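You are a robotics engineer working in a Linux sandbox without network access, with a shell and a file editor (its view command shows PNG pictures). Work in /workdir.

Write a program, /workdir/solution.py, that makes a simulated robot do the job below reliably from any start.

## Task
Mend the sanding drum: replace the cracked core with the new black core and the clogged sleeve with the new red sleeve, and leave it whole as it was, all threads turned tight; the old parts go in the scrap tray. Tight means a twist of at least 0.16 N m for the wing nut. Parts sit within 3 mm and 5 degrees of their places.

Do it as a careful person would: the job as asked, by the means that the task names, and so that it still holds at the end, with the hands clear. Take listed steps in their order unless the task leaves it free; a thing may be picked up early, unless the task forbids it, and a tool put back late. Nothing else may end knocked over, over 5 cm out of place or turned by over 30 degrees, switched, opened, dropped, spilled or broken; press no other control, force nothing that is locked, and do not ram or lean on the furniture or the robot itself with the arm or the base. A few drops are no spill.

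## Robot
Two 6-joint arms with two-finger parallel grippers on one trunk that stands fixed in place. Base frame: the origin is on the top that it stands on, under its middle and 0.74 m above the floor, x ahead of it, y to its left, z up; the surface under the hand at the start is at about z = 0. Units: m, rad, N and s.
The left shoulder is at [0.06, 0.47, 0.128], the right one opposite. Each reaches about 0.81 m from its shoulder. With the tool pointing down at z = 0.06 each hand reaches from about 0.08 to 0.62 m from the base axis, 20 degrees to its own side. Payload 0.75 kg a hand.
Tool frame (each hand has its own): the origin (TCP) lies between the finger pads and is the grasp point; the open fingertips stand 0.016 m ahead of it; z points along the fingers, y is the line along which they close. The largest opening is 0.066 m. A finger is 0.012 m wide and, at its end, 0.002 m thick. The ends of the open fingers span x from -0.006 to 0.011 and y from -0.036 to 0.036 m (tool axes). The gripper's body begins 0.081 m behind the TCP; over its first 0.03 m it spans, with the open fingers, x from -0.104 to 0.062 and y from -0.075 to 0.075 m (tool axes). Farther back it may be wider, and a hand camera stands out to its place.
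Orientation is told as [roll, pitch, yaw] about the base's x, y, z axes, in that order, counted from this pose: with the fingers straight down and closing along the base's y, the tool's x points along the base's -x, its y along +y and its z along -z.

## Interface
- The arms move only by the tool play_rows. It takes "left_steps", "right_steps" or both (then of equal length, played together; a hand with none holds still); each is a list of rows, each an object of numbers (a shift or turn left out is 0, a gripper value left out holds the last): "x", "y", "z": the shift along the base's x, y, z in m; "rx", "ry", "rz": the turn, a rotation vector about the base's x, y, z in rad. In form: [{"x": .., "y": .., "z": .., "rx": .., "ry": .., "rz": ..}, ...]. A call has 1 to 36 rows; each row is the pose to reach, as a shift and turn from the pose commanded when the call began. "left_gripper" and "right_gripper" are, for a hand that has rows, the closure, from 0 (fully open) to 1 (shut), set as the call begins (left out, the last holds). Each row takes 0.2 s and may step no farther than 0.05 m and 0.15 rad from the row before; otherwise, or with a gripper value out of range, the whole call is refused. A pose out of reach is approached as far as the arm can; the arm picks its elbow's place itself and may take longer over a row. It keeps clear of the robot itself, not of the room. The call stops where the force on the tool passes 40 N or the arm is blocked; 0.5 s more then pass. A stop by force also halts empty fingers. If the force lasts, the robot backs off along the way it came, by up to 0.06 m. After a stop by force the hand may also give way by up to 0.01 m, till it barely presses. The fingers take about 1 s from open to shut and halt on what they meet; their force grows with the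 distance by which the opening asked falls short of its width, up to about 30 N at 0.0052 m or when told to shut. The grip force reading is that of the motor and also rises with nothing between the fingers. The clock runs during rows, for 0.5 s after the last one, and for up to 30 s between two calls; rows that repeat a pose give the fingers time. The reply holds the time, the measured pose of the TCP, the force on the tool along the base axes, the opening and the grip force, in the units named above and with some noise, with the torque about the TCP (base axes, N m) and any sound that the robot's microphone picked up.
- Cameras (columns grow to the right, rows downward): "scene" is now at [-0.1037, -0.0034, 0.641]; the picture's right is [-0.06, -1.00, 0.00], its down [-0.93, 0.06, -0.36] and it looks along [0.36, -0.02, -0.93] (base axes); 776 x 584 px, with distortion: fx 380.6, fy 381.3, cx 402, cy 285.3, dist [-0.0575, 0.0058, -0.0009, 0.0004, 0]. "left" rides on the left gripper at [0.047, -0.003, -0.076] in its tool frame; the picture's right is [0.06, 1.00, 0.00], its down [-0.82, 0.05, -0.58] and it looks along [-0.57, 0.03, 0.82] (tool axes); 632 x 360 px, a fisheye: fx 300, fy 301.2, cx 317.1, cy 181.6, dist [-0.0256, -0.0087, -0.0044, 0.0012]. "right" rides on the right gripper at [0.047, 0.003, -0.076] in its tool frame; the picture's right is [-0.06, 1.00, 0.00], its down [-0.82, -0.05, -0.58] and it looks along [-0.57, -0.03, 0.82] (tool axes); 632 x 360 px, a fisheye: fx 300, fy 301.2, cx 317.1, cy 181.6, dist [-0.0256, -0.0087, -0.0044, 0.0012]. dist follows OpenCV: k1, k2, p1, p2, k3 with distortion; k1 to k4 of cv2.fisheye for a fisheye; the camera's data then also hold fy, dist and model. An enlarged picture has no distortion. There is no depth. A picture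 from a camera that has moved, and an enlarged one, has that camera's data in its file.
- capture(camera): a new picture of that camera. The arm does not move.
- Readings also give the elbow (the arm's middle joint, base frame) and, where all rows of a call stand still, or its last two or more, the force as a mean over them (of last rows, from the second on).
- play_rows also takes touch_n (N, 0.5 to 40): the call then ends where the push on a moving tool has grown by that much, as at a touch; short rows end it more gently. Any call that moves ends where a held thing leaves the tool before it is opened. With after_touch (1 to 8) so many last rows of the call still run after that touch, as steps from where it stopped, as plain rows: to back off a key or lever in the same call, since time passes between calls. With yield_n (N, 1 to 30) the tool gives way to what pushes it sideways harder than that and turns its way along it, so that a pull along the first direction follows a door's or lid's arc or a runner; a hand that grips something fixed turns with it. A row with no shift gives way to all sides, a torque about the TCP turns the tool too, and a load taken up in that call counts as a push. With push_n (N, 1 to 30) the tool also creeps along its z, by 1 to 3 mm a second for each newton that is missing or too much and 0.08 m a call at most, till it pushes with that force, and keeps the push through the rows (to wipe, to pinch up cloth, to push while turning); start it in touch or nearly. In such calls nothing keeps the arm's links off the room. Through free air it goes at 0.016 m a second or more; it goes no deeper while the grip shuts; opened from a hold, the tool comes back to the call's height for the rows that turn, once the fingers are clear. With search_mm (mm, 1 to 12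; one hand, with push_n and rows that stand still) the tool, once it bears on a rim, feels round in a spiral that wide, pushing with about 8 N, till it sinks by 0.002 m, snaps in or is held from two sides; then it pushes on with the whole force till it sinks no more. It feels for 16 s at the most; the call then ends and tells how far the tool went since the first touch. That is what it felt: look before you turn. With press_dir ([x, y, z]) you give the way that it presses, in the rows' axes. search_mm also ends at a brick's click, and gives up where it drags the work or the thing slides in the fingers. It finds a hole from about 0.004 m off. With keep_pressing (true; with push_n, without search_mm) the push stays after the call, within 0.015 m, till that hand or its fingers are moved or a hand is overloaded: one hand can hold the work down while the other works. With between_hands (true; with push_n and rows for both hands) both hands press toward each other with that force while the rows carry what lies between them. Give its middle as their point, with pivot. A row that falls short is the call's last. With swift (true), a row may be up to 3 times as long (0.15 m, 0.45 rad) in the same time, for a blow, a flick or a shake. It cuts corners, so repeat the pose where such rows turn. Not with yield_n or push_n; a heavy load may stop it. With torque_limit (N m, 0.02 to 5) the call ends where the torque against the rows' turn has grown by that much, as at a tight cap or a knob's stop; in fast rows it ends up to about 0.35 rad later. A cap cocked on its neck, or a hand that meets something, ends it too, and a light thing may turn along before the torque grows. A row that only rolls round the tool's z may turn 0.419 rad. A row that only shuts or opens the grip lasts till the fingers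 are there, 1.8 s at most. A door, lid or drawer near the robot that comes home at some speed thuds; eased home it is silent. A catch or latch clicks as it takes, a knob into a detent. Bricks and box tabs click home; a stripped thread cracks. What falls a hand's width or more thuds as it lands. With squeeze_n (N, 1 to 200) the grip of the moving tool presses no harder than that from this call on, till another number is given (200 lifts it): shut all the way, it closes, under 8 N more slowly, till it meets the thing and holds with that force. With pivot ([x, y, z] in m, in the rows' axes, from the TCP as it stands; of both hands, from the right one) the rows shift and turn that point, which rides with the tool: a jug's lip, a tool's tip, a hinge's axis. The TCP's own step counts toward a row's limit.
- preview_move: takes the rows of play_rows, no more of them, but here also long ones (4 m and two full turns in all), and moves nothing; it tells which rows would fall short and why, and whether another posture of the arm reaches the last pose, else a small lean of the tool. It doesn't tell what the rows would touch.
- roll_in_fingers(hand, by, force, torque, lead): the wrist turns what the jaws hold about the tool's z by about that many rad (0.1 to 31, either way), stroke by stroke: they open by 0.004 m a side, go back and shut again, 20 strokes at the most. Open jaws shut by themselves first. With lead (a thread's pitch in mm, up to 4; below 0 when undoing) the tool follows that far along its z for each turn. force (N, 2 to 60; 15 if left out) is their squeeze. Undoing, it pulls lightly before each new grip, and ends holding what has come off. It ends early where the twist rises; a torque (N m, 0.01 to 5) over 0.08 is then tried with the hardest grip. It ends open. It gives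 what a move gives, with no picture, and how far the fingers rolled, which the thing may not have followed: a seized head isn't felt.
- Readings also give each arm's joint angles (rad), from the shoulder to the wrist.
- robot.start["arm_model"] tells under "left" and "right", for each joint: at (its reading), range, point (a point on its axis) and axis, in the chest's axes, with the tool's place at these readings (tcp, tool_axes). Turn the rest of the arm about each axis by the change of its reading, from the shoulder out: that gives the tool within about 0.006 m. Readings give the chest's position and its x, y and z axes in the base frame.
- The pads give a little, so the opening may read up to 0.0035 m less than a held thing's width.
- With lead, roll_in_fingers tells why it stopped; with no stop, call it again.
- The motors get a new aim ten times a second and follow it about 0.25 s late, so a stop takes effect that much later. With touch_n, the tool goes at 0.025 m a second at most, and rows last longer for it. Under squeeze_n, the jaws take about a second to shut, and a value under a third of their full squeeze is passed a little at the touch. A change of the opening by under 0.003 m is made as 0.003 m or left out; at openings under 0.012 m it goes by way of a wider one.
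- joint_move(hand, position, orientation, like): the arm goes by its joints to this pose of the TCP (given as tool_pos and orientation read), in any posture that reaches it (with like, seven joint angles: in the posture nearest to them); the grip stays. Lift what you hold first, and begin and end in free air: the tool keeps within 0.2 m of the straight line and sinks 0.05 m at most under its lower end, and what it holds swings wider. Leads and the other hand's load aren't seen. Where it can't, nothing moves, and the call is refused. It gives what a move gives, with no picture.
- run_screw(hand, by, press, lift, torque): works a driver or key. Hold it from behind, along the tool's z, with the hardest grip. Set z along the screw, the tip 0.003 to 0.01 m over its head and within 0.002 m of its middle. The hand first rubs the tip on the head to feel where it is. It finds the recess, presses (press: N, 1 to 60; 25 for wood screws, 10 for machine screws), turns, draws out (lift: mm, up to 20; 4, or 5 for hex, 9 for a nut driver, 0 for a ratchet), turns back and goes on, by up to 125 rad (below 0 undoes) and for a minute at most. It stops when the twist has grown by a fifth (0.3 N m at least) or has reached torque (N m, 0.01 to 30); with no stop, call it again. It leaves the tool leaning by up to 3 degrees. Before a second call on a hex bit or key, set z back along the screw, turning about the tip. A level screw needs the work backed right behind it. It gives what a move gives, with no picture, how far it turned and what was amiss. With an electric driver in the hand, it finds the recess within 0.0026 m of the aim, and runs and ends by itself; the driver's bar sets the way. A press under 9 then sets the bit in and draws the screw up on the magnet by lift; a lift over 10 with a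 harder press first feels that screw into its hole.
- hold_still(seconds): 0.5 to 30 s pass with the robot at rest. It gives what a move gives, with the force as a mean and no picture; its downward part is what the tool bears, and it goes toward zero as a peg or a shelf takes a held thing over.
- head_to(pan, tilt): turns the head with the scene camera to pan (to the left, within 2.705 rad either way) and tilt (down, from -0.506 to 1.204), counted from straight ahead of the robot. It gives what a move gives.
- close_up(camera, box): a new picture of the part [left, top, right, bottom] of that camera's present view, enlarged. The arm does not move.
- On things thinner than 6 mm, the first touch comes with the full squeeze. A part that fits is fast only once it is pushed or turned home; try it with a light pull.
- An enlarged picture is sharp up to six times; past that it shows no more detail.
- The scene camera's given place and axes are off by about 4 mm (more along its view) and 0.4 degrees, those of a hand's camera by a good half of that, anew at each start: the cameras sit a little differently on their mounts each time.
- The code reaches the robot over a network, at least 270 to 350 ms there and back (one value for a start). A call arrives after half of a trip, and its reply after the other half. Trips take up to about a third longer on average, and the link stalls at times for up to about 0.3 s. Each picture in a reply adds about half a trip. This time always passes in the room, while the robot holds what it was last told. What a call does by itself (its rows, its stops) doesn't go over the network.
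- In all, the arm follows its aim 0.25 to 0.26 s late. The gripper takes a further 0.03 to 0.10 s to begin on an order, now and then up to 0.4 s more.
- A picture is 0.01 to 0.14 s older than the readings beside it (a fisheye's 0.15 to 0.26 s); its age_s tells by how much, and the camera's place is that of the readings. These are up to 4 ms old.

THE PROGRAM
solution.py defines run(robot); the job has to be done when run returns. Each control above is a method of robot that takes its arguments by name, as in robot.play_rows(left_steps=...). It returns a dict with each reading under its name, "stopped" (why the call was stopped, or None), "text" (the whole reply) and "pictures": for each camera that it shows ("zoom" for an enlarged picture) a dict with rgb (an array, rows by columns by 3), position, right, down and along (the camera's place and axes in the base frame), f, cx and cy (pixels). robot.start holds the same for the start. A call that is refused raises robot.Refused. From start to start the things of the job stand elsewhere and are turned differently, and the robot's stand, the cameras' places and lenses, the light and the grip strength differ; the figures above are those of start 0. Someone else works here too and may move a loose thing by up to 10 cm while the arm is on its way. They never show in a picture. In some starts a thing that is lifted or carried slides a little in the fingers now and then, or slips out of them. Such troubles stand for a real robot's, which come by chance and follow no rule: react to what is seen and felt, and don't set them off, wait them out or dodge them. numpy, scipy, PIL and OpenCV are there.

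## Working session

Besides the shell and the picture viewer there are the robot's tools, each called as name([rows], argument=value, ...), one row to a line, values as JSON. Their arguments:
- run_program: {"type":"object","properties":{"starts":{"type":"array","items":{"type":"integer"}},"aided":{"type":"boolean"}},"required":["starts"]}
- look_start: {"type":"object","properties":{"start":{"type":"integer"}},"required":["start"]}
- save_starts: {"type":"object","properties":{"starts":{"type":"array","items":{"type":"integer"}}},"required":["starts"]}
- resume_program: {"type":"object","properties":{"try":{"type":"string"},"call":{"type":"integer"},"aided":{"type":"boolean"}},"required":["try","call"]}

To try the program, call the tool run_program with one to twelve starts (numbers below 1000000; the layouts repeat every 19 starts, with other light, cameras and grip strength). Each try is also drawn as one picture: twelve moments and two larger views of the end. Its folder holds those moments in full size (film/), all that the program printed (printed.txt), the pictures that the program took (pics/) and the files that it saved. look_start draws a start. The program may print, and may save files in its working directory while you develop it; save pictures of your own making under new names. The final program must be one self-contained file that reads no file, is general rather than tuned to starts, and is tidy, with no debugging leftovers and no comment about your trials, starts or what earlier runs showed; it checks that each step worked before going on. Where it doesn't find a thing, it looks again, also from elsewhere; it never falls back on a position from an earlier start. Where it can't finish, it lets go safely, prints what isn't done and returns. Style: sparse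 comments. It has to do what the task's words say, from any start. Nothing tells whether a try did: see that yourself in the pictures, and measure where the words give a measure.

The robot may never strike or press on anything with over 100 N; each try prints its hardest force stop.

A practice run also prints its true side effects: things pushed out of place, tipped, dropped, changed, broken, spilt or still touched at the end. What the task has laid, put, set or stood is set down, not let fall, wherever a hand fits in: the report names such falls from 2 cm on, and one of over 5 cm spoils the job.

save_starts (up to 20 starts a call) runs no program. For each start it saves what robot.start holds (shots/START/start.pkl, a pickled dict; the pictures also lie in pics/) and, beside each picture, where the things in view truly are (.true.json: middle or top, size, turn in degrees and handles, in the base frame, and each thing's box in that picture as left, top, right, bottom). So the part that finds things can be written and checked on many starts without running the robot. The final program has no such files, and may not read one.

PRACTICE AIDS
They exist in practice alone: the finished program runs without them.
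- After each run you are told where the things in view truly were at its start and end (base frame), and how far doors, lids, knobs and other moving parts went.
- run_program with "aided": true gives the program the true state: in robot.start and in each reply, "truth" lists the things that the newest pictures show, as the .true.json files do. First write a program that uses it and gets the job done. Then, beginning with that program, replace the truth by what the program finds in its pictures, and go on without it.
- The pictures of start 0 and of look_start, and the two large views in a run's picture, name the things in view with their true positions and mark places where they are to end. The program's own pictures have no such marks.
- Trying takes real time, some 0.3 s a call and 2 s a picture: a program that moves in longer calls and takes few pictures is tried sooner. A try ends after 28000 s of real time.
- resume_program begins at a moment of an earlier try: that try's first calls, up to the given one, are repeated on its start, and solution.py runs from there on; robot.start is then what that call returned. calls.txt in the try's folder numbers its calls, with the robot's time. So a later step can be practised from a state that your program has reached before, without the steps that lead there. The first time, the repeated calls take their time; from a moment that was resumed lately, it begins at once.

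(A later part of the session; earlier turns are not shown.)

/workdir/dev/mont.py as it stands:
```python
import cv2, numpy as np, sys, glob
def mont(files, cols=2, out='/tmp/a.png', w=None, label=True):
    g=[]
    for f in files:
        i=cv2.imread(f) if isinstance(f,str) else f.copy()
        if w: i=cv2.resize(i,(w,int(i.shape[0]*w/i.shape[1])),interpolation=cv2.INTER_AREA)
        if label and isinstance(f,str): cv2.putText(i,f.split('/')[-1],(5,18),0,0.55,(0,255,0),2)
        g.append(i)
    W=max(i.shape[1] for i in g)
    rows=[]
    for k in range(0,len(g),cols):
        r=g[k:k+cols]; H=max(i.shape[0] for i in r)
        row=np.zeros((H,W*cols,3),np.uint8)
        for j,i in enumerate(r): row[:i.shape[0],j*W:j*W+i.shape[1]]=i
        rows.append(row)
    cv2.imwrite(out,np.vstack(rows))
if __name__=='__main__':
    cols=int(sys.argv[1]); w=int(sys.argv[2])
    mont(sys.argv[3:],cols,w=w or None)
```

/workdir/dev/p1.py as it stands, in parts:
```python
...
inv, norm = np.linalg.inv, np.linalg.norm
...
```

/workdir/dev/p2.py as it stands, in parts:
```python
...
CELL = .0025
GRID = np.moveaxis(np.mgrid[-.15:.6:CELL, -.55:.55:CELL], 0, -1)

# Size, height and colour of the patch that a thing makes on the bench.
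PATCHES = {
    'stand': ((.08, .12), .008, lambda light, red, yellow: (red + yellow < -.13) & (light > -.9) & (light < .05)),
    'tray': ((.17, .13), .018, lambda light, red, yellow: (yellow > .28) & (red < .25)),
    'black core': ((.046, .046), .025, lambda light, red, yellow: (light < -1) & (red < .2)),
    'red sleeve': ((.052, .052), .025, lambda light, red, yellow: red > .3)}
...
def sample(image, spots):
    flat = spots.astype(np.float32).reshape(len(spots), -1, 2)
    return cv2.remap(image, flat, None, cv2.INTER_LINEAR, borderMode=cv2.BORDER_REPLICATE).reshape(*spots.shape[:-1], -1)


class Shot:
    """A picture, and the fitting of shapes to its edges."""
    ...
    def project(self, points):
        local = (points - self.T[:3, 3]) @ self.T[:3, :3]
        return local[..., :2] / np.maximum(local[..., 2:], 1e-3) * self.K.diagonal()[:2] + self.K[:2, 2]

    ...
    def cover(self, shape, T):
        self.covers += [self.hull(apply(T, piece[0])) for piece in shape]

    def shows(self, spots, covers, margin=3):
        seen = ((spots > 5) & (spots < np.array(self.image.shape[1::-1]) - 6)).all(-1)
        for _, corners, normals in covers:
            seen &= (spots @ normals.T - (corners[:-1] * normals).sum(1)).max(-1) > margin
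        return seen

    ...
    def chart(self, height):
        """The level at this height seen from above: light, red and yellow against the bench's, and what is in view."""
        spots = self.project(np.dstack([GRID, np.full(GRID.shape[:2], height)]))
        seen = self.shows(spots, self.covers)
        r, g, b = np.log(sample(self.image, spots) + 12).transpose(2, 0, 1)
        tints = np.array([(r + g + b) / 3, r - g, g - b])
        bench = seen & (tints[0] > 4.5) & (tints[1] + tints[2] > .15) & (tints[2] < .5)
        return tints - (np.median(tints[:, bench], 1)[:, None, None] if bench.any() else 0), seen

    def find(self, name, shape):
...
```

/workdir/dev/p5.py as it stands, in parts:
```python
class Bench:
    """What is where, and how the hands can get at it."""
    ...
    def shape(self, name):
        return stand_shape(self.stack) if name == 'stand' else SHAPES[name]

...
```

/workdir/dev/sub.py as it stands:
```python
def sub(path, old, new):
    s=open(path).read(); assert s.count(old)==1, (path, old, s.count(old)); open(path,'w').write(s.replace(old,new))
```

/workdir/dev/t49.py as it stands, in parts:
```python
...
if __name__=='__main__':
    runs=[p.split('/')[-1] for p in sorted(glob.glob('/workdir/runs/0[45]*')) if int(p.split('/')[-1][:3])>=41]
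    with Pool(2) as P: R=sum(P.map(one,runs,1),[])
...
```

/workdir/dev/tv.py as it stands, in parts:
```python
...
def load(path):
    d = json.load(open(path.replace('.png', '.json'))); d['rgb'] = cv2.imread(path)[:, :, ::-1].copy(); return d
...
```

View /tmp/a.png

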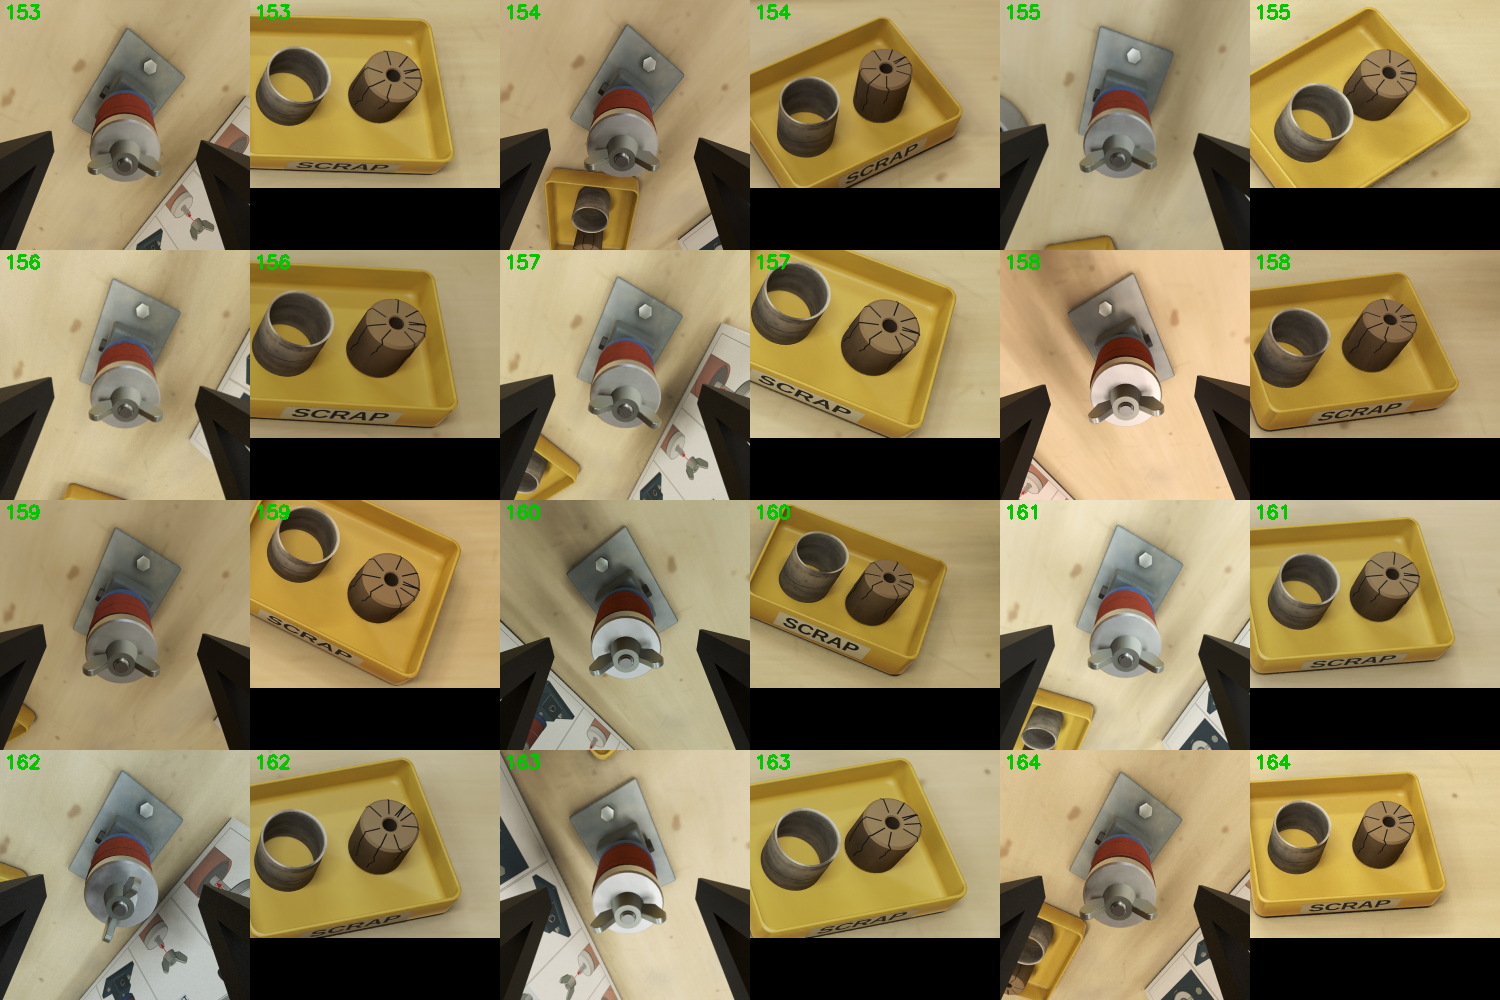

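run_program(starts=[165,166,167,168,169,170,171])

```text
start 165: the program ran to its end; ended at 773 s after 387 calls; force stops 0; side effects: none; picture: runs/058_start165/film.png
truly, at the start (base frame, m): guide wheel middle [0.3, -0.01, 0.068], turned -90.0 degrees; black core middle [0.327, 0.171, 0.025], turned 15.0 degrees; red sleeve middle [0.162, 0.253, 0.025], turned 60.0 degrees; clamp washer middle [0.3, -0.01, 0.13], turned -90.0 degrees; wing nut middle [0.3, -0.01, 0.149], turned -90.0 degrees; clogged sleeve middle [0.3, -0.01, 0.099], turned -90.0 degrees; scrap tray top [0.169, -0.286, 0.004], turned -51.0 degrees; scrap tray middle [0.169, -0.286, 0.018], turned -51.0 degrees; leaflet middle [0.597, -0.002, 0.133], turned -85.0 degrees
truly, at the end (base frame, m): guide wheel middle [0.3, -0.01, 0.068], turned -87.0 degrees; black core middle [0.3, -0.01, 0.099], turned -1.0 degrees; red sleeve middle [0.3, -0.011, 0.099], turned 60.0 degrees; clamp washer middle [0.3, -0.01, 0.13], turned -176.0 degrees; wing nut middle [0.3, -0.01, 0.149], turned -109.0 degrees; cracked core middle [0.19, -0.314, 0.029], turned -15.0 degrees; clogged sleeve middle [0.145, -0.255, 0.029], turned -25.0 degrees; scrap tray top [0.169, -0.285, 0.004], turned -51.0 degrees; scrap tray middle [0.169, -0.285, 0.018], turned -51.0 degrees; oil can middle [0.63, 0.52, 0.093], turned -60.0 degrees
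The sanding drum is mended.

start 166: the program ran to its end; ended at 12 s after 8 calls; force stops 0; side effects: none; picture: runs/058_start166/film.png
truly, at the start (base frame, m): guide wheel middle [0.3, 0.09, 0.068], turned -90.0 degrees; black core middle [0.15, 0.099, 0.025], turned -115.0 degrees; red sleeve middle [0.398, 0.205, 0.025], turned 17.0 degrees; clamp washer middle [0.3, 0.09, 0.13], turned -90.0 degrees; wing nut middle [0.3, 0.09, 0.149], turned -90.0 degrees; clogged sleeve middle [0.3, 0.09, 0.099], turned -90.0 degrees; scrap tray top [0.352, -0.141, 0.004], turned -103.0 degrees; leaflet middle [0.585, 0.155, 0.133], turned -94.0 degrees
truly, at the end (base frame, m): guide wheel middle [0.3, 0.09, 0.068], turned -90.0 degrees; black core middle [0.15, 0.099, 0.025], turned -115.0 degrees; red sleeve middle [0.398, 0.205, 0.025], turned 17.0 degrees; clamp washer middle [0.3, 0.09, 0.13], turned -90.0 degrees; wing nut middle [0.3, 0.09, 0.149], turned -90.0 degrees; clogged sleeve middle [0.3, 0.09, 0.099], turned -90.0 degrees; scrap tray top [0.352, -0.141, 0.004], turned -103.0 degrees
Stopped, as not found: stand, tray, black core, red sleeve. Not done: find the things; measure the stand; undo the wing nut; take off the wing nut; take off the washer; scrap the clogged sleeve; scrap the cracked core; put on the black core; put on the red sleeve; put on the washer; put on the wing nut; tighten the wing nut; check the scrap tray; clear the hands.

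start 167: the program ran to its end; ended at 807 s after 375 calls; force stops 0; side effects: none; picture: runs/058_start167/film.png
truly, at the start (base frame, m): guide wheel middle [0.2, 0.09, 0.068], turned -90.0 degrees; black core middle [0.085, 0.151, 0.025], turned -11.0 degrees; red sleeve middle [0.102, 0.263, 0.025], turned 56.0 degrees; clamp washer middle [0.2, 0.09, 0.13], turned -90.0 degrees; wing nut middle [0.2, 0.09, 0.149], turned -90.0 degrees; clogged sleeve middle [0.2, 0.09, 0.099], turned -90.0 degrees; scrap tray top [0.141, -0.205, 0.004], turned -115.0 degrees; leaflet middle [0.461, 0.185, 0.133], turned -74.0 degrees; scrap tray middle [0.141, -0.205, 0.018], turned -115.0 degrees
truly, at the end (base frame, m): guide wheel middle [0.2, 0.09, 0.068], turned -90.0 degrees; black core middle [0.2, 0.09, 0.099], turned 62.0 degrees; red sleeve middle [0.2, 0.09, 0.099], turned 64.0 degrees; clamp washer middle [0.2, 0.09, 0.13], turned -87.0 degrees; wing nut middle [0.2, 0.09, 0.149], turned 25.0 degrees; cracked core middle [0.125, -0.239, 0.029], turned -91.0 degrees; clogged sleeve middle [0.159, -0.169, 0.029], turned -94.0 degrees; scrap tray top [0.142, -0.205, 0.004], turned -115.0 degrees; oil can middle [0.53, 0.62, 0.093], turned -60.0 degrees; leaflet middle [0.461, 0.185, 0.133], turned -74.0 degrees; scrap tray middle [0.142, -0.205, 0.018], turned -115.0 degrees
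The sanding drum is mended.

start 168: the program ran to its end; ended at 792 s after 380 calls; force stops 0; side effects: none; picture: runs/058_start168/film.png
truly, at the start (base frame, m): guide wheel middle [0.3, 0.09, 0.068], turned -90.0 degrees; black core middle [0.332, 0.208, 0.025], turned -118.0 degrees; red sleeve middle [0.04, 0.267, 0.025], turned 79.0 degrees; clamp washer middle [0.3, 0.09, 0.13], turned -90.0 degrees; wing nut middle [0.3, 0.09, 0.149], turned -90.0 degrees; clogged sleeve middle [0.3, 0.09, 0.099], turned -90.0 degrees; scrap tray top [0.338, -0.187, 0.004], turned -65.0 degrees; leaflet middle [0.566, 0.225, 0.133], turned -102.0 degrees; scrap tray middle [0.338, -0.187, 0.018], turned -65.0 degrees
truly, at the end (base frame, m): guide wheel middle [0.3, 0.09, 0.068], turned -90.0 degrees; black core middle [0.3, 0.09, 0.099], turned -133.0 degrees; red sleeve middle [0.3, 0.09, 0.099], turned 114.0 degrees; clamp washer middle [0.3, 0.09, 0.13], turned -90.0 degrees; wing nut middle [0.3, 0.09, 0.149], turned 34.0 degrees; cracked core middle [0.353, -0.222, 0.029], turned -45.0 degrees; clogged sleeve middle [0.323, -0.15, 0.029], turned -93.0 degrees; scrap tray top [0.339, -0.186, 0.004], turned -65.0 degrees; scrap tray middle [0.339, -0.186, 0.018], turned -65.0 degrees; leaflet middle [0.566, 0.225, 0.133], turned -102.0 degrees
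The sanding drum is mended.

start 169: the program ran to its end; ended at 835 s after 399 calls; force stops 0; side effects: none; picture: runs/058_start169/film.png
truly, at the start (base frame, m): guide wheel middle [0.3, 0.09, 0.068], turned -90.0 degrees; black core middle [0.304, 0.226, 0.025], turned 105.0 degrees; red sleeve middle [0.094, 0.195, 0.025], turned -30.0 degrees; clamp washer middle [0.3, 0.09, 0.13], turned -90.0 degrees; wing nut middle [0.3, 0.09, 0.149], turned -90.0 degrees; clogged sleeve middle [0.3, 0.09, 0.099], turned -90.0 degrees; scrap tray top [0.219, -0.255, 0.004], turned -96.0 degrees; leaflet middle [0.575, 0.08, 0.133], turned -82.0 degrees; scrap tray middle [0.219, -0.255, 0.018], turned -96.0 degrees
truly, at the end (base frame, m): guide wheel middle [0.3, 0.09, 0.068], turned -90.0 degrees; black core middle [0.3, 0.09, 0.099], turned 91.0 degrees; red sleeve middle [0.3, 0.09, 0.099], turned -3.0 degrees; clamp washer middle [0.3, 0.09, 0.13], turned -90.0 degrees; wing nut middle [0.3, 0.09, 0.149], turned 37.0 degrees; cracked core middle [0.214, -0.292, 0.029], turned -80.0 degrees; clogged sleeve middle [0.224, -0.221, 0.029], turned -99.0 degrees; scrap tray top [0.22, -0.254, 0.004], turned -96.0 degrees; scrap tray middle [0.22, -0.254, 0.018], turned -96.0 degrees
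Trying again: the wing nut is not where it was.
The sanding drum is mended.

start 170: the program ran to its end; ended at 751 s after 386 calls; force stops 0; side effects: none; picture: runs/058_start170/film.png
truly, at the start (base frame, m): guide wheel middle [0.3, 0.09, 0.068], turned -90.0 degrees; black core middle [0.219, 0.196, 0.025], turned 176.0 degrees; red sleeve middle [0.308, 0.283, 0.025], turned 82.0 degrees; clamp washer middle [0.3, 0.09, 0.13], turned -90.0 degrees; wing nut middle [0.3, 0.09, 0.149], turned -90.0 degrees; clogged sleeve middle [0.3, 0.09, 0.099], turned -90.0 degrees; scrap tray top [0.272, -0.207, 0.004], turned -79.0 degrees; scrap tray middle [0.272, -0.207, 0.018], turned -79.0 degrees; leaflet middle [0.553, -0.02, 0.133], turned -81.0 degrees
truly, at the end (base frame, m): guide wheel middle [0.3, 0.09, 0.068], turned -90.0 degrees; black core middle [0.3, 0.09, 0.099], turned -154.0 degrees; red sleeve middle [0.3, 0.09, 0.099], turned 63.0 degrees; clamp washer middle [0.299, 0.09, 0.13], turned -90.0 degrees; wing nut middle [0.3, 0.09, 0.149], turned 33.0 degrees; cracked core middle [0.28, -0.243, 0.029], turned -55.0 degrees; clogged sleeve middle [0.267, -0.172, 0.029], turned -103.0 degrees; scrap tray top [0.273, -0.206, 0.004], turned -80.0 degrees; scrap tray middle [0.273, -0.206, 0.018], turned -80.0 degrees
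The sanding drum is mended.

start 171: the program ran to its end; ended at 750 s after 378 calls; force stops 0; side effects: none; picture: runs/058_start171/film.png
truly, at the start (base frame, m): guide wheel middle [0.2, -0.01, 0.068], turned -90.0 degrees; black core middle [0.18, 0.303, 0.025], turned 166.0 degrees; red sleeve middle [0.007, 0.253, 0.025], turned -158.0 degrees; clamp washer middle [0.2, -0.01, 0.13], turned -90.0 degrees; wing nut middle [0.2, -0.01, 0.149], turned -90.0 degrees; clogged sleeve middle [0.2, -0.01, 0.099], turned -90.0 degrees; scrap tray top [0.161, -0.278, 0.004], turned -99.0 degrees; scrap tray middle [0.161, -0.278, 0.018], turned -99.0 degrees; oil can middle [0.53, 0.52, 0.093], turned -60.0 degrees
truly, at the end (base frame, m): guide wheel middle [0.2, -0.01, 0.068], turned -89.0 degrees; black core middle [0.2, -0.01, 0.099], turned 86.0 degrees; red sleeve middle [0.2, -0.01, 0.099], turned 172.0 degrees; clamp washer middle [0.2, -0.01, 0.13], turned -75.0 degrees; wing nut middle [0.2, -0.01, 0.149], turned 4.0 degrees; cracked core middle [0.157, -0.311, 0.029], turned -74.0 degrees; clogged sleeve middle [0.166, -0.24, 0.029], turned -84.0 degrees; scrap tray top [0.161, -0.278, 0.004], turned -99.0 degrees; oil can middle [0.53, 0.52, 0.093], turned -60.0 degrees; scrap tray middle [0.161, -0.278, 0.018], turned -99.0 degrees
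Trying again: the black core is not where it was.
The sanding drum is mended.
```

```bash
cd /workdir/runs/058_start166; cat calls.txt; ls pics; python3 /workdir/dev/mont.py 2 700 $(ls pics/*scene.png | tail -2) 
```

```text
1 1.0 s joint_move
2 2.0 s joint_move
3 5.3 s play_rows
4 6.5 s play_rows
5 7.8 s head_to
6 8.2 s capture
7 11.0 s head_to
8 11.4 s capture
000_left.json
000_left.png
000_right.json
000_right.png
000_scene.json
000_scene.png
007_scene.json
007_scene.png
009_scene.json
009_scene.png
```

View /tmp/a.png

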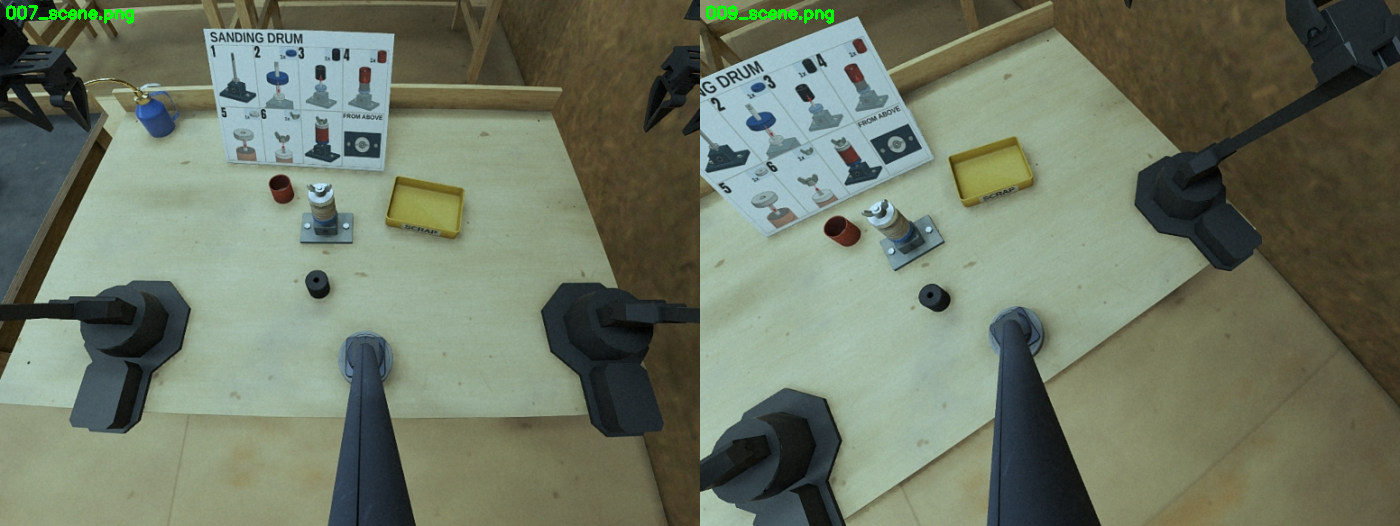

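```bash
cd /workdir/dev; ls /workdir/shots | sort -n | tr '\n' ' '; cat > t51.py <<'E'
from tv import *
def tint(path):
    sh=Shot(load(path)); spots=sh.project(np.dstack([GRID,0*GRID[...,0]])); seen=sh.shows(spots,[])
    r,g,b=np.log(sample(sh.image,spots)+12).transpose(2,0,1); t=np.array([(r+g+b)/3,r-g,g-b])
    near=seen&(GRID[...,0]>0)&(GRID[...,0]<.4)&(abs(GRID[...,1])<.35)
    old=seen&(t[0]>4.5)&(t[1]+t[2]>.15)&(t[2]<.5)
    return np.median(t[:,near],1),np.median(t[:,old],1) if old.any() else np.zeros(3)
if __name__=='__main__':
    print(*tint('/workdir/runs/058_start166/pics/007_scene.png'))
    P={p.split('start')[1].split('/')[0]:p for p in glob.glob('/workdir/runs/*/pics/000_scene.png')}
    P.update({p.split('/')[3]:p for p in glob.glob('/workdir/shots/*/pics/000_scene.png')})
    A=np.array([[int(k),*tint(p)[0]] for k,p in P.items()]); A=np.c_[A,A[:,2]+A[:,3]]
    print(len(A)); print(np.percentile(A[:,1:],[0,2,10,50,90,98,100],axis=0).round(2)); print(A[np.argsort(A[:,4])[[0,1,2,3,4,-3,-2,-1]]].round(2))
E
python3 t51.py
```

```text
0 1 2 3 4 5 6 7 8 9 10 11 12 13 14 15 16 17 18 [ 5.124  -0.1145  0.1278] [ 4.8314 -0.0207  0.2484]
148
[[ 5.01 -0.11  0.13  0.02]
 [ 5.09  0.02  0.16  0.19]
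 [ 5.14  0.04  0.18  0.23]
 [ 5.22  0.07  0.22  0.29]
 [ 5.33  0.1   0.26  0.35]
 [ 5.39  0.13  0.29  0.39]
 [ 5.47  0.19  0.33  0.52]]
[[166.     5.11  -0.11   0.13   0.02]
 [ 77.     5.34   0.02   0.15   0.16]
 [118.     5.28   0.03   0.15   0.18]
 [145.     5.23   0.02   0.17   0.19]
 [140.     5.33   0.04   0.16   0.21]
 [159.     5.21   0.12   0.29   0.42]
 [ 51.     5.2    0.15   0.29   0.44]
 [134.     5.14   0.19   0.33   0.52]]
```

```bash
cd /workdir/dev; python3 - <<'E'
from sub import sub
sub('p2.py', """        bench = seen & (tints[0] > 4.5) & (tints[1] + tints[2] > .15) & (tints[2] < .5)
        return tints - (np.median(tints[:, bench], 1)[:, None, None] if bench.any() else 0), seen
""", """        bench = next((part for part in (seen & MIDDLE, seen) if part.sum() > 500), MIDDLE)
        return tints - np.median(tints[:, bench], 1)[:, None, None], seen
""")
sub('p2.py', "GRID = np.moveaxis(np.mgrid[-.15:.6:CELL, -.55:.55:CELL], 0, -1)\n", "GRID = np.moveaxis(np.mgrid[-.15:.6:CELL, -.55:.55:CELL], 0, -1)\nMIDDLE = (abs(GRID - [.17, 0]) < [.23, .38]).all(-1)\n")
E
grep -n "4\.5\|chart(" p*.py
```

```text
p2.py:43:SPINDLE_END = [(rings((4, 154.5)), ANY, 1), (rings((4, 154.5), (5, 153.5)), ANY, 0)]
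p2.py:92:    spindle = [(rings((4, 154.5)), ANY, 0), (rings((4, 154.5), (5, 153.5), (5, top)), HIDES, 0)]
p2.py:279:    def chart(self, height):
p2.py:290:        tints, seen = self.chart(height)
p5.py:50:        tints, seen = shot.chart(0.)
p5.py:271:        (tints, seen), (before, bare) = shot.chart(height), self.first_sight.chart(height)
```

save_starts(starts=[2000,2001,2002,2003,2004,2005,2006,2007,2008,2009,2010,2011,2012,2013,2014,2015,2016,2017,2018,2019])

```text
shots/2000: start.pkl, pics/000_scene.true.json, pics/000_right.true.json, pics/000_left.true.json
shots/2001: start.pkl, pics/000_scene.true.json, pics/000_right.true.json, pics/000_left.true.json
shots/2002: start.pkl, pics/000_scene.true.json, pics/000_right.true.json, pics/000_left.true.json
shots/2003: start.pkl, pics/000_scene.true.json, pics/000_right.true.json, pics/000_left.true.json
shots/2004: start.pkl, pics/000_scene.true.json, pics/000_right.true.json, pics/000_left.true.json
shots/2005: start.pkl, pics/000_scene.true.json, pics/000_right.true.json, pics/000_left.true.json
shots/2006: start.pkl, pics/000_scene.true.json, pics/000_right.true.json, pics/000_left.true.json
shots/2007: start.pkl, pics/000_scene.true.json, pics/000_right.true.json, pics/000_left.true.json
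shots/2008: start.pkl, pics/000_scene.true.json, pics/000_right.true.json, pics/000_left.true.json
shots/2009: start.pkl, pics/000_scene.true.json, pics/000_right.true.json, pics/000_left.true.json
shots/2010: start.pkl, pics/000_scene.true.json, pics/000_right.true.json, pics/000_left.true.json
shots/2011: start.pkl, pics/000_scene.true.json, pics/000_right.true.json, pics/000_left.true.json
shots/2012: start.pkl, pics/000_scene.true.json, pics/000_right.true.json, pics/000_left.true.json
shots/2013: start.pkl, pics/000_scene.true.json, pics/000_right.true.json, pics/000_left.true.json
shots/2014: start.pkl, pics/000_scene.true.json, pics/000_right.true.json, pics/000_left.true.json
shots/2015: start.pkl, pics/000_scene.true.json, pics/000_right.true.json, pics/000_left.true.json
shots/2016: start.pkl, pics/000_scene.true.json, pics/000_right.true.json, pics/000_left.true.json
shots/2017: start.pkl, pics/000_scene.true.json, pics/000_right.true.json, pics/000_left.true.json
shots/2018: start.pkl, pics/000_scene.true.json, pics/000_right.true.json, pics/000_left.true.json
shots/2019: start.pkl, pics/000_scene.true.json, pics/000_right.true.json, pics/000_left.true.json
```

save_starts(starts=[2020,2021,2022,2023,2024,2025,2026,2027,2028,2029,2030,2031,2032,2033,2034,2035,2036,2037,2038,2039])

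```text
shots/2020: start.pkl, pics/000_scene.true.json, pics/000_right.true.json, pics/000_left.true.json
shots/2021: start.pkl, pics/000_scene.true.json, pics/000_right.true.json, pics/000_left.true.json
shots/2022: start.pkl, pics/000_scene.true.json, pics/000_right.true.json, pics/000_left.true.json
shots/2023: start.pkl, pics/000_scene.true.json, pics/000_right.true.json, pics/000_left.true.json
shots/2024: start.pkl, pics/000_scene.true.json, pics/000_right.true.json, pics/000_left.true.json
shots/2025: start.pkl, pics/000_scene.true.json, pics/000_right.true.json, pics/000_left.true.json
shots/2026: start.pkl, pics/000_scene.true.json, pics/000_right.true.json, pics/000_left.true.json
shots/2027: start.pkl, pics/000_scene.true.json, pics/000_right.true.json, pics/000_left.true.json
shots/2028: start.pkl, pics/000_scene.true.json, pics/000_right.true.json, pics/000_left.true.json
shots/2029: start.pkl, pics/000_scene.true.json, pics/000_right.true.json, pics/000_left.true.json
shots/2030: start.pkl, pics/000_scene.true.json, pics/000_right.true.json, pics/000_left.true.json
shots/2031: start.pkl, pics/000_scene.true.json, pics/000_right.true.json, pics/000_left.true.json
shots/2032: start.pkl, pics/000_scene.true.json, pics/000_right.true.json, pics/000_left.true.json
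shots/2033: start.pkl, pics/000_scene.true.json, pics/000_right.true.json, pics/000_left.true.json
shots/2034: start.pkl, pics/000_scene.true.json, pics/000_right.true.json, pics/000_left.true.json
shots/2035: start.pkl, pics/000_scene.true.json, pics/000_right.true.json, pics/000_left.true.json
shots/2036: start.pkl, pics/000_scene.true.json, pics/000_right.true.json, pics/000_left.true.json
shots/2037: start.pkl, pics/000_scene.true.json, pics/000_right.true.json, pics/000_left.true.json
shots/2038: start.pkl, pics/000_scene.true.json, pics/000_right.true.json, pics/000_left.true.json
shots/2039: start.pkl, pics/000_scene.true.json, pics/000_right.true.json, pics/000_left.true.json
```

save_starts(starts=[2040,2041,2042,2043,2044,2045,2046,2047,2048,2049,2050,2051,2052,2053,2054,2055,2056,2057,2058,2059])

```text
shots/2040: start.pkl, pics/000_scene.true.json, pics/000_right.true.json, pics/000_left.true.json
shots/2041: start.pkl, pics/000_scene.true.json, pics/000_right.true.json, pics/000_left.true.json
shots/2042: start.pkl, pics/000_scene.true.json, pics/000_right.true.json, pics/000_left.true.json
shots/2043: start.pkl, pics/000_scene.true.json, pics/000_right.true.json, pics/000_left.true.json
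shots/2044: start.pkl, pics/000_scene.true.json, pics/000_right.true.json, pics/000_left.true.json
shots/2045: start.pkl, pics/000_scene.true.json, pics/000_right.true.json, pics/000_left.true.json
shots/2046: start.pkl, pics/000_scene.true.json, pics/000_right.true.json, pics/000_left.true.json
shots/2047: start.pkl, pics/000_scene.true.json, pics/000_right.true.json, pics/000_left.true.json
shots/2048: start.pkl, pics/000_scene.true.json, pics/000_right.true.json, pics/000_left.true.json
shots/2049: start.pkl, pics/000_scene.true.json, pics/000_right.true.json, pics/000_left.true.json
shots/2050: start.pkl, pics/000_scene.true.json, pics/000_right.true.json, pics/000_left.true.json
shots/2051: start.pkl, pics/000_scene.true.json, pics/000_right.true.json, pics/000_left.true.json
shots/2052: start.pkl, pics/000_scene.true.json, pics/000_right.true.json, pics/000_left.true.json
shots/2053: start.pkl, pics/000_scene.true.json, pics/000_right.true.json, pics/000_left.true.json
shots/2054: start.pkl, pics/000_scene.true.json, pics/000_right.true.json, pics/000_left.true.json
shots/2055: start.pkl, pics/000_scene.true.json, pics/000_right.true.json, pics/000_left.true.json
shots/2056: start.pkl, pics/000_scene.true.json, pics/000_right.true.json, pics/000_left.true.json
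shots/2057: start.pkl, pics/000_scene.true.json, pics/000_right.true.json, pics/000_left.true.json
shots/2058: start.pkl, pics/000_scene.true.json, pics/000_right.true.json, pics/000_left.true.json
shots/2059: start.pkl, pics/000_scene.true.json, pics/000_right.true.json, pics/000_left.true.json
```

save_starts(starts=[2060,2061,2062,2063,2064,2065,2066,2067,2068,2069,2070,2071,2072,2073,2074,2075,2076,2077,2078,2079])

```text
shots/2060: start.pkl, pics/000_scene.true.json, pics/000_right.true.json, pics/000_left.true.json
shots/2061: start.pkl, pics/000_scene.true.json, pics/000_right.true.json, pics/000_left.true.json
shots/2062: start.pkl, pics/000_scene.true.json, pics/000_right.true.json, pics/000_left.true.json
shots/2063: start.pkl, pics/000_scene.true.json, pics/000_right.true.json, pics/000_left.true.json
shots/2064: start.pkl, pics/000_scene.true.json, pics/000_right.true.json, pics/000_left.true.json
shots/2065: start.pkl, pics/000_scene.true.json, pics/000_right.true.json, pics/000_left.true.json
shots/2066: start.pkl, pics/000_scene.true.json, pics/000_right.true.json, pics/000_left.true.json
shots/2067: start.pkl, pics/000_scene.true.json, pics/000_right.true.json, pics/000_left.true.json
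shots/2068: start.pkl, pics/000_scene.true.json, pics/000_right.true.json, pics/000_left.true.json
shots/2069: start.pkl, pics/000_scene.true.json, pics/000_right.true.json, pics/000_left.true.json
shots/2070: start.pkl, pics/000_scene.true.json, pics/000_right.true.json, pics/000_left.true.json
shots/2071: start.pkl, pics/000_scene.true.json, pics/000_right.true.json, pics/000_left.true.json
shots/2072: start.pkl, pics/000_scene.true.json, pics/000_right.true.json, pics/000_left.true.json
shots/2073: start.pkl, pics/000_scene.true.json, pics/000_right.true.json, pics/000_left.true.json
shots/2074: start.pkl, pics/000_scene.true.json, pics/000_right.true.json, pics/000_left.true.json
shots/2075: start.pkl, pics/000_scene.true.json, pics/000_right.true.json, pics/000_left.true.json
shots/2076: start.pkl, pics/000_scene.true.json, pics/000_right.true.json, pics/000_left.true.json
shots/2077: start.pkl, pics/000_scene.true.json, pics/000_right.true.json, pics/000_left.true.json
shots/2078: start.pkl, pics/000_scene.true.json, pics/000_right.true.json, pics/000_left.true.json
shots/2079: start.pkl, pics/000_scene.true.json, pics/000_right.true.json, pics/000_left.true.json
```

save_starts(starts=[2080,2081,2082,2083,2084,2085,2086,2087,2088,2089,2090,2091,2092,2093,2094,2095,2096,2097,2098,2099])

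```text
shots/2080: start.pkl, pics/000_scene.true.json, pics/000_right.true.json, pics/000_left.true.json
shots/2081: start.pkl, pics/000_scene.true.json, pics/000_right.true.json, pics/000_left.true.json
shots/2082: start.pkl, pics/000_scene.true.json, pics/000_right.true.json, pics/000_left.true.json
shots/2083: start.pkl, pics/000_scene.true.json, pics/000_right.true.json, pics/000_left.true.json
shots/2084: start.pkl, pics/000_scene.true.json, pics/000_right.true.json, pics/000_left.true.json
shots/2085: start.pkl, pics/000_scene.true.json, pics/000_right.true.json, pics/000_left.true.json
shots/2086: start.pkl, pics/000_scene.true.json, pics/000_right.true.json, pics/000_left.true.json
shots/2087: start.pkl, pics/000_scene.true.json, pics/000_right.true.json, pics/000_left.true.json
shots/2088: start.pkl, pics/000_scene.true.json, pics/000_right.true.json, pics/000_left.true.json
shots/2089: start.pkl, pics/000_scene.true.json, pics/000_right.true.json, pics/000_left.true.json
shots/2090: start.pkl, pics/000_scene.true.json, pics/000_right.true.json, pics/000_left.true.json
shots/2091: start.pkl, pics/000_scene.true.json, pics/000_right.true.json, pics/000_left.true.json
shots/2092: start.pkl, pics/000_scene.true.json, pics/000_right.true.json, pics/000_left.true.json
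shots/2093: start.pkl, pics/000_scene.true.json, pics/000_right.true.json, pics/000_left.true.json
shots/2094: start.pkl, pics/000_scene.true.json, pics/000_right.true.json, pics/000_left.true.json
shots/2095: start.pkl, pics/000_scene.true.json, pics/000_right.true.json, pics/000_left.true.json
shots/2096: start.pkl, pics/000_scene.true.json, pics/000_right.true.json, pics/000_left.true.json
shots/2097: start.pkl, pics/000_scene.true.json, pics/000_right.true.json, pics/000_left.true.json
shots/2098: start.pkl, pics/000_scene.true.json, pics/000_right.true.json, pics/000_left.true.json
shots/2099: start.pkl, pics/000_scene.true.json, pics/000_right.true.json, pics/000_left.true.json
```

```bash
cd /workdir/dev; cat truth.py | head -20; cat > t52.py <<'E'
from tv import *
from multiprocessing import Pool
AL={'stand':'guide wheel','tray':'scrap tray'}
def true(start):
    out={}
    for p in glob.glob(f'/workdir/shots/{start%19}/pics/*.true.json'):
        d=json.load(open(p)); d=d if isinstance(d,list) else d.get('things',d.get('truth'))
        for o in d:
            c=o.get('centre') or o.get('top')
            if c: out[o['name']]=np.array(c[:2])
    return out
def spoil(pic,kind,rng):
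    im=pic['rgb'].astype(np.float32)
    gain={'real':[1,1,1],'cool':[.8,1,1.17],'warm':[1.15,1,.8],'green':[.88,1.05,.88],'pink':[1.1,.92,1.1],'dark':[.55]*3,'bright':[1.3]*3,'soft':[1]*3}[kind]
    im=im*gain
    if kind=='soft': im=cv2.GaussianBlur(im,(0,0),1.2)+rng.normal(0,5,im.shape)
    return dict(pic,rgb=im.clip(0,255).astype(np.uint8))
def one(a):
    start,path,kind=a; sh=Shot(spoil(load(path),kind,np.random.default_rng(start))); b=Bench([]); t=true(start); bad=[]
    for name in PATCHES:
        T=sh.find(name,b.shape(name))
        if T is None: bad.append('no '+name); continue
        sh.cover(b.shape(name),T)
        if AL.get(name,name) in t and norm(T[:2,3]-t[AL.get(name,name)])>.02: bad.append('WRONG '+name)
    return start,kind,bad
def firsts():
    P={}
    for d in sorted(glob.glob('/workdir/runs/0[45]*')):
        f=[p for p in sorted(glob.glob(d+'/pics/00[1-9]_scene.png'))]
        if f: P[int(d.split('start')[1])]=f[0]
    return P
if __name__=='__main__':
    P=firsts(); jobs=[(s,p,'real') for s,p in P.items()]
    jobs+=[(s,p,k) for k in ('cool','warm','green','pink','dark','bright','soft') for s,p in P.items() if 153<=s<=171 and s!=166 or s==147]
    with Pool(2) as pool: R=pool.map(one,jobs,4)
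    for k in dict.fromkeys(r[1] for r in R): print(k,sum(r[1]==k for r in R),[(r[0],r[2]) for r in R if r[1]==k and r[2]])
E
time python3 t52.py; python3 t51.py
```

```text
import json, glob
def things(s):
    out={}
    for f in sorted(glob.glob(f'/workdir/shots/{s}/pics/*.true.json')):
        j=json.load(open(f))
        for o in (j['things'] if isinstance(j,dict) else j):
            if 'centre' in o or 'middle' in o: out[o['name']]=o
    return out
real 92 []
cool 19 []
warm 19 []
green 19 []
pink 19 []
dark 19 []
bright 19 [(155, ['no stand']), (167, ['no stand'])]
soft 19 []
[ 5.124  -0.1145  0.1278] [ 4.8314 -0.0207  0.2484]
248
[[ 4.84 -0.11  0.01  0.01]
 [ 5.09  0.01  0.15  0.17]
 [ 5.13  0.04  0.17  0.22]
 [ 5.22  0.07  0.22  0.29]
 [ 5.33  0.1   0.26  0.35]
 [ 5.39  0.13  0.29  0.39]
 [ 5.58  0.19  0.33  0.52]]
[[2003.      5.58    0.      0.01    0.01]
 [ 166.      5.11   -0.11    0.13    0.02]
 [2077.      5.28   -0.04    0.12    0.08]
 [2060.      5.35    0.02    0.14    0.16]
 [  77.      5.34    0.02    0.15    0.16]
 [  51.      5.2     0.15    0.29    0.44]
 [2004.      5.17    0.18    0.29    0.47]
 [ 134.      5.14    0.19    0.33    0.52]]
real	4m30.143s
user	7m32.219s
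sys	1m14.584s
```

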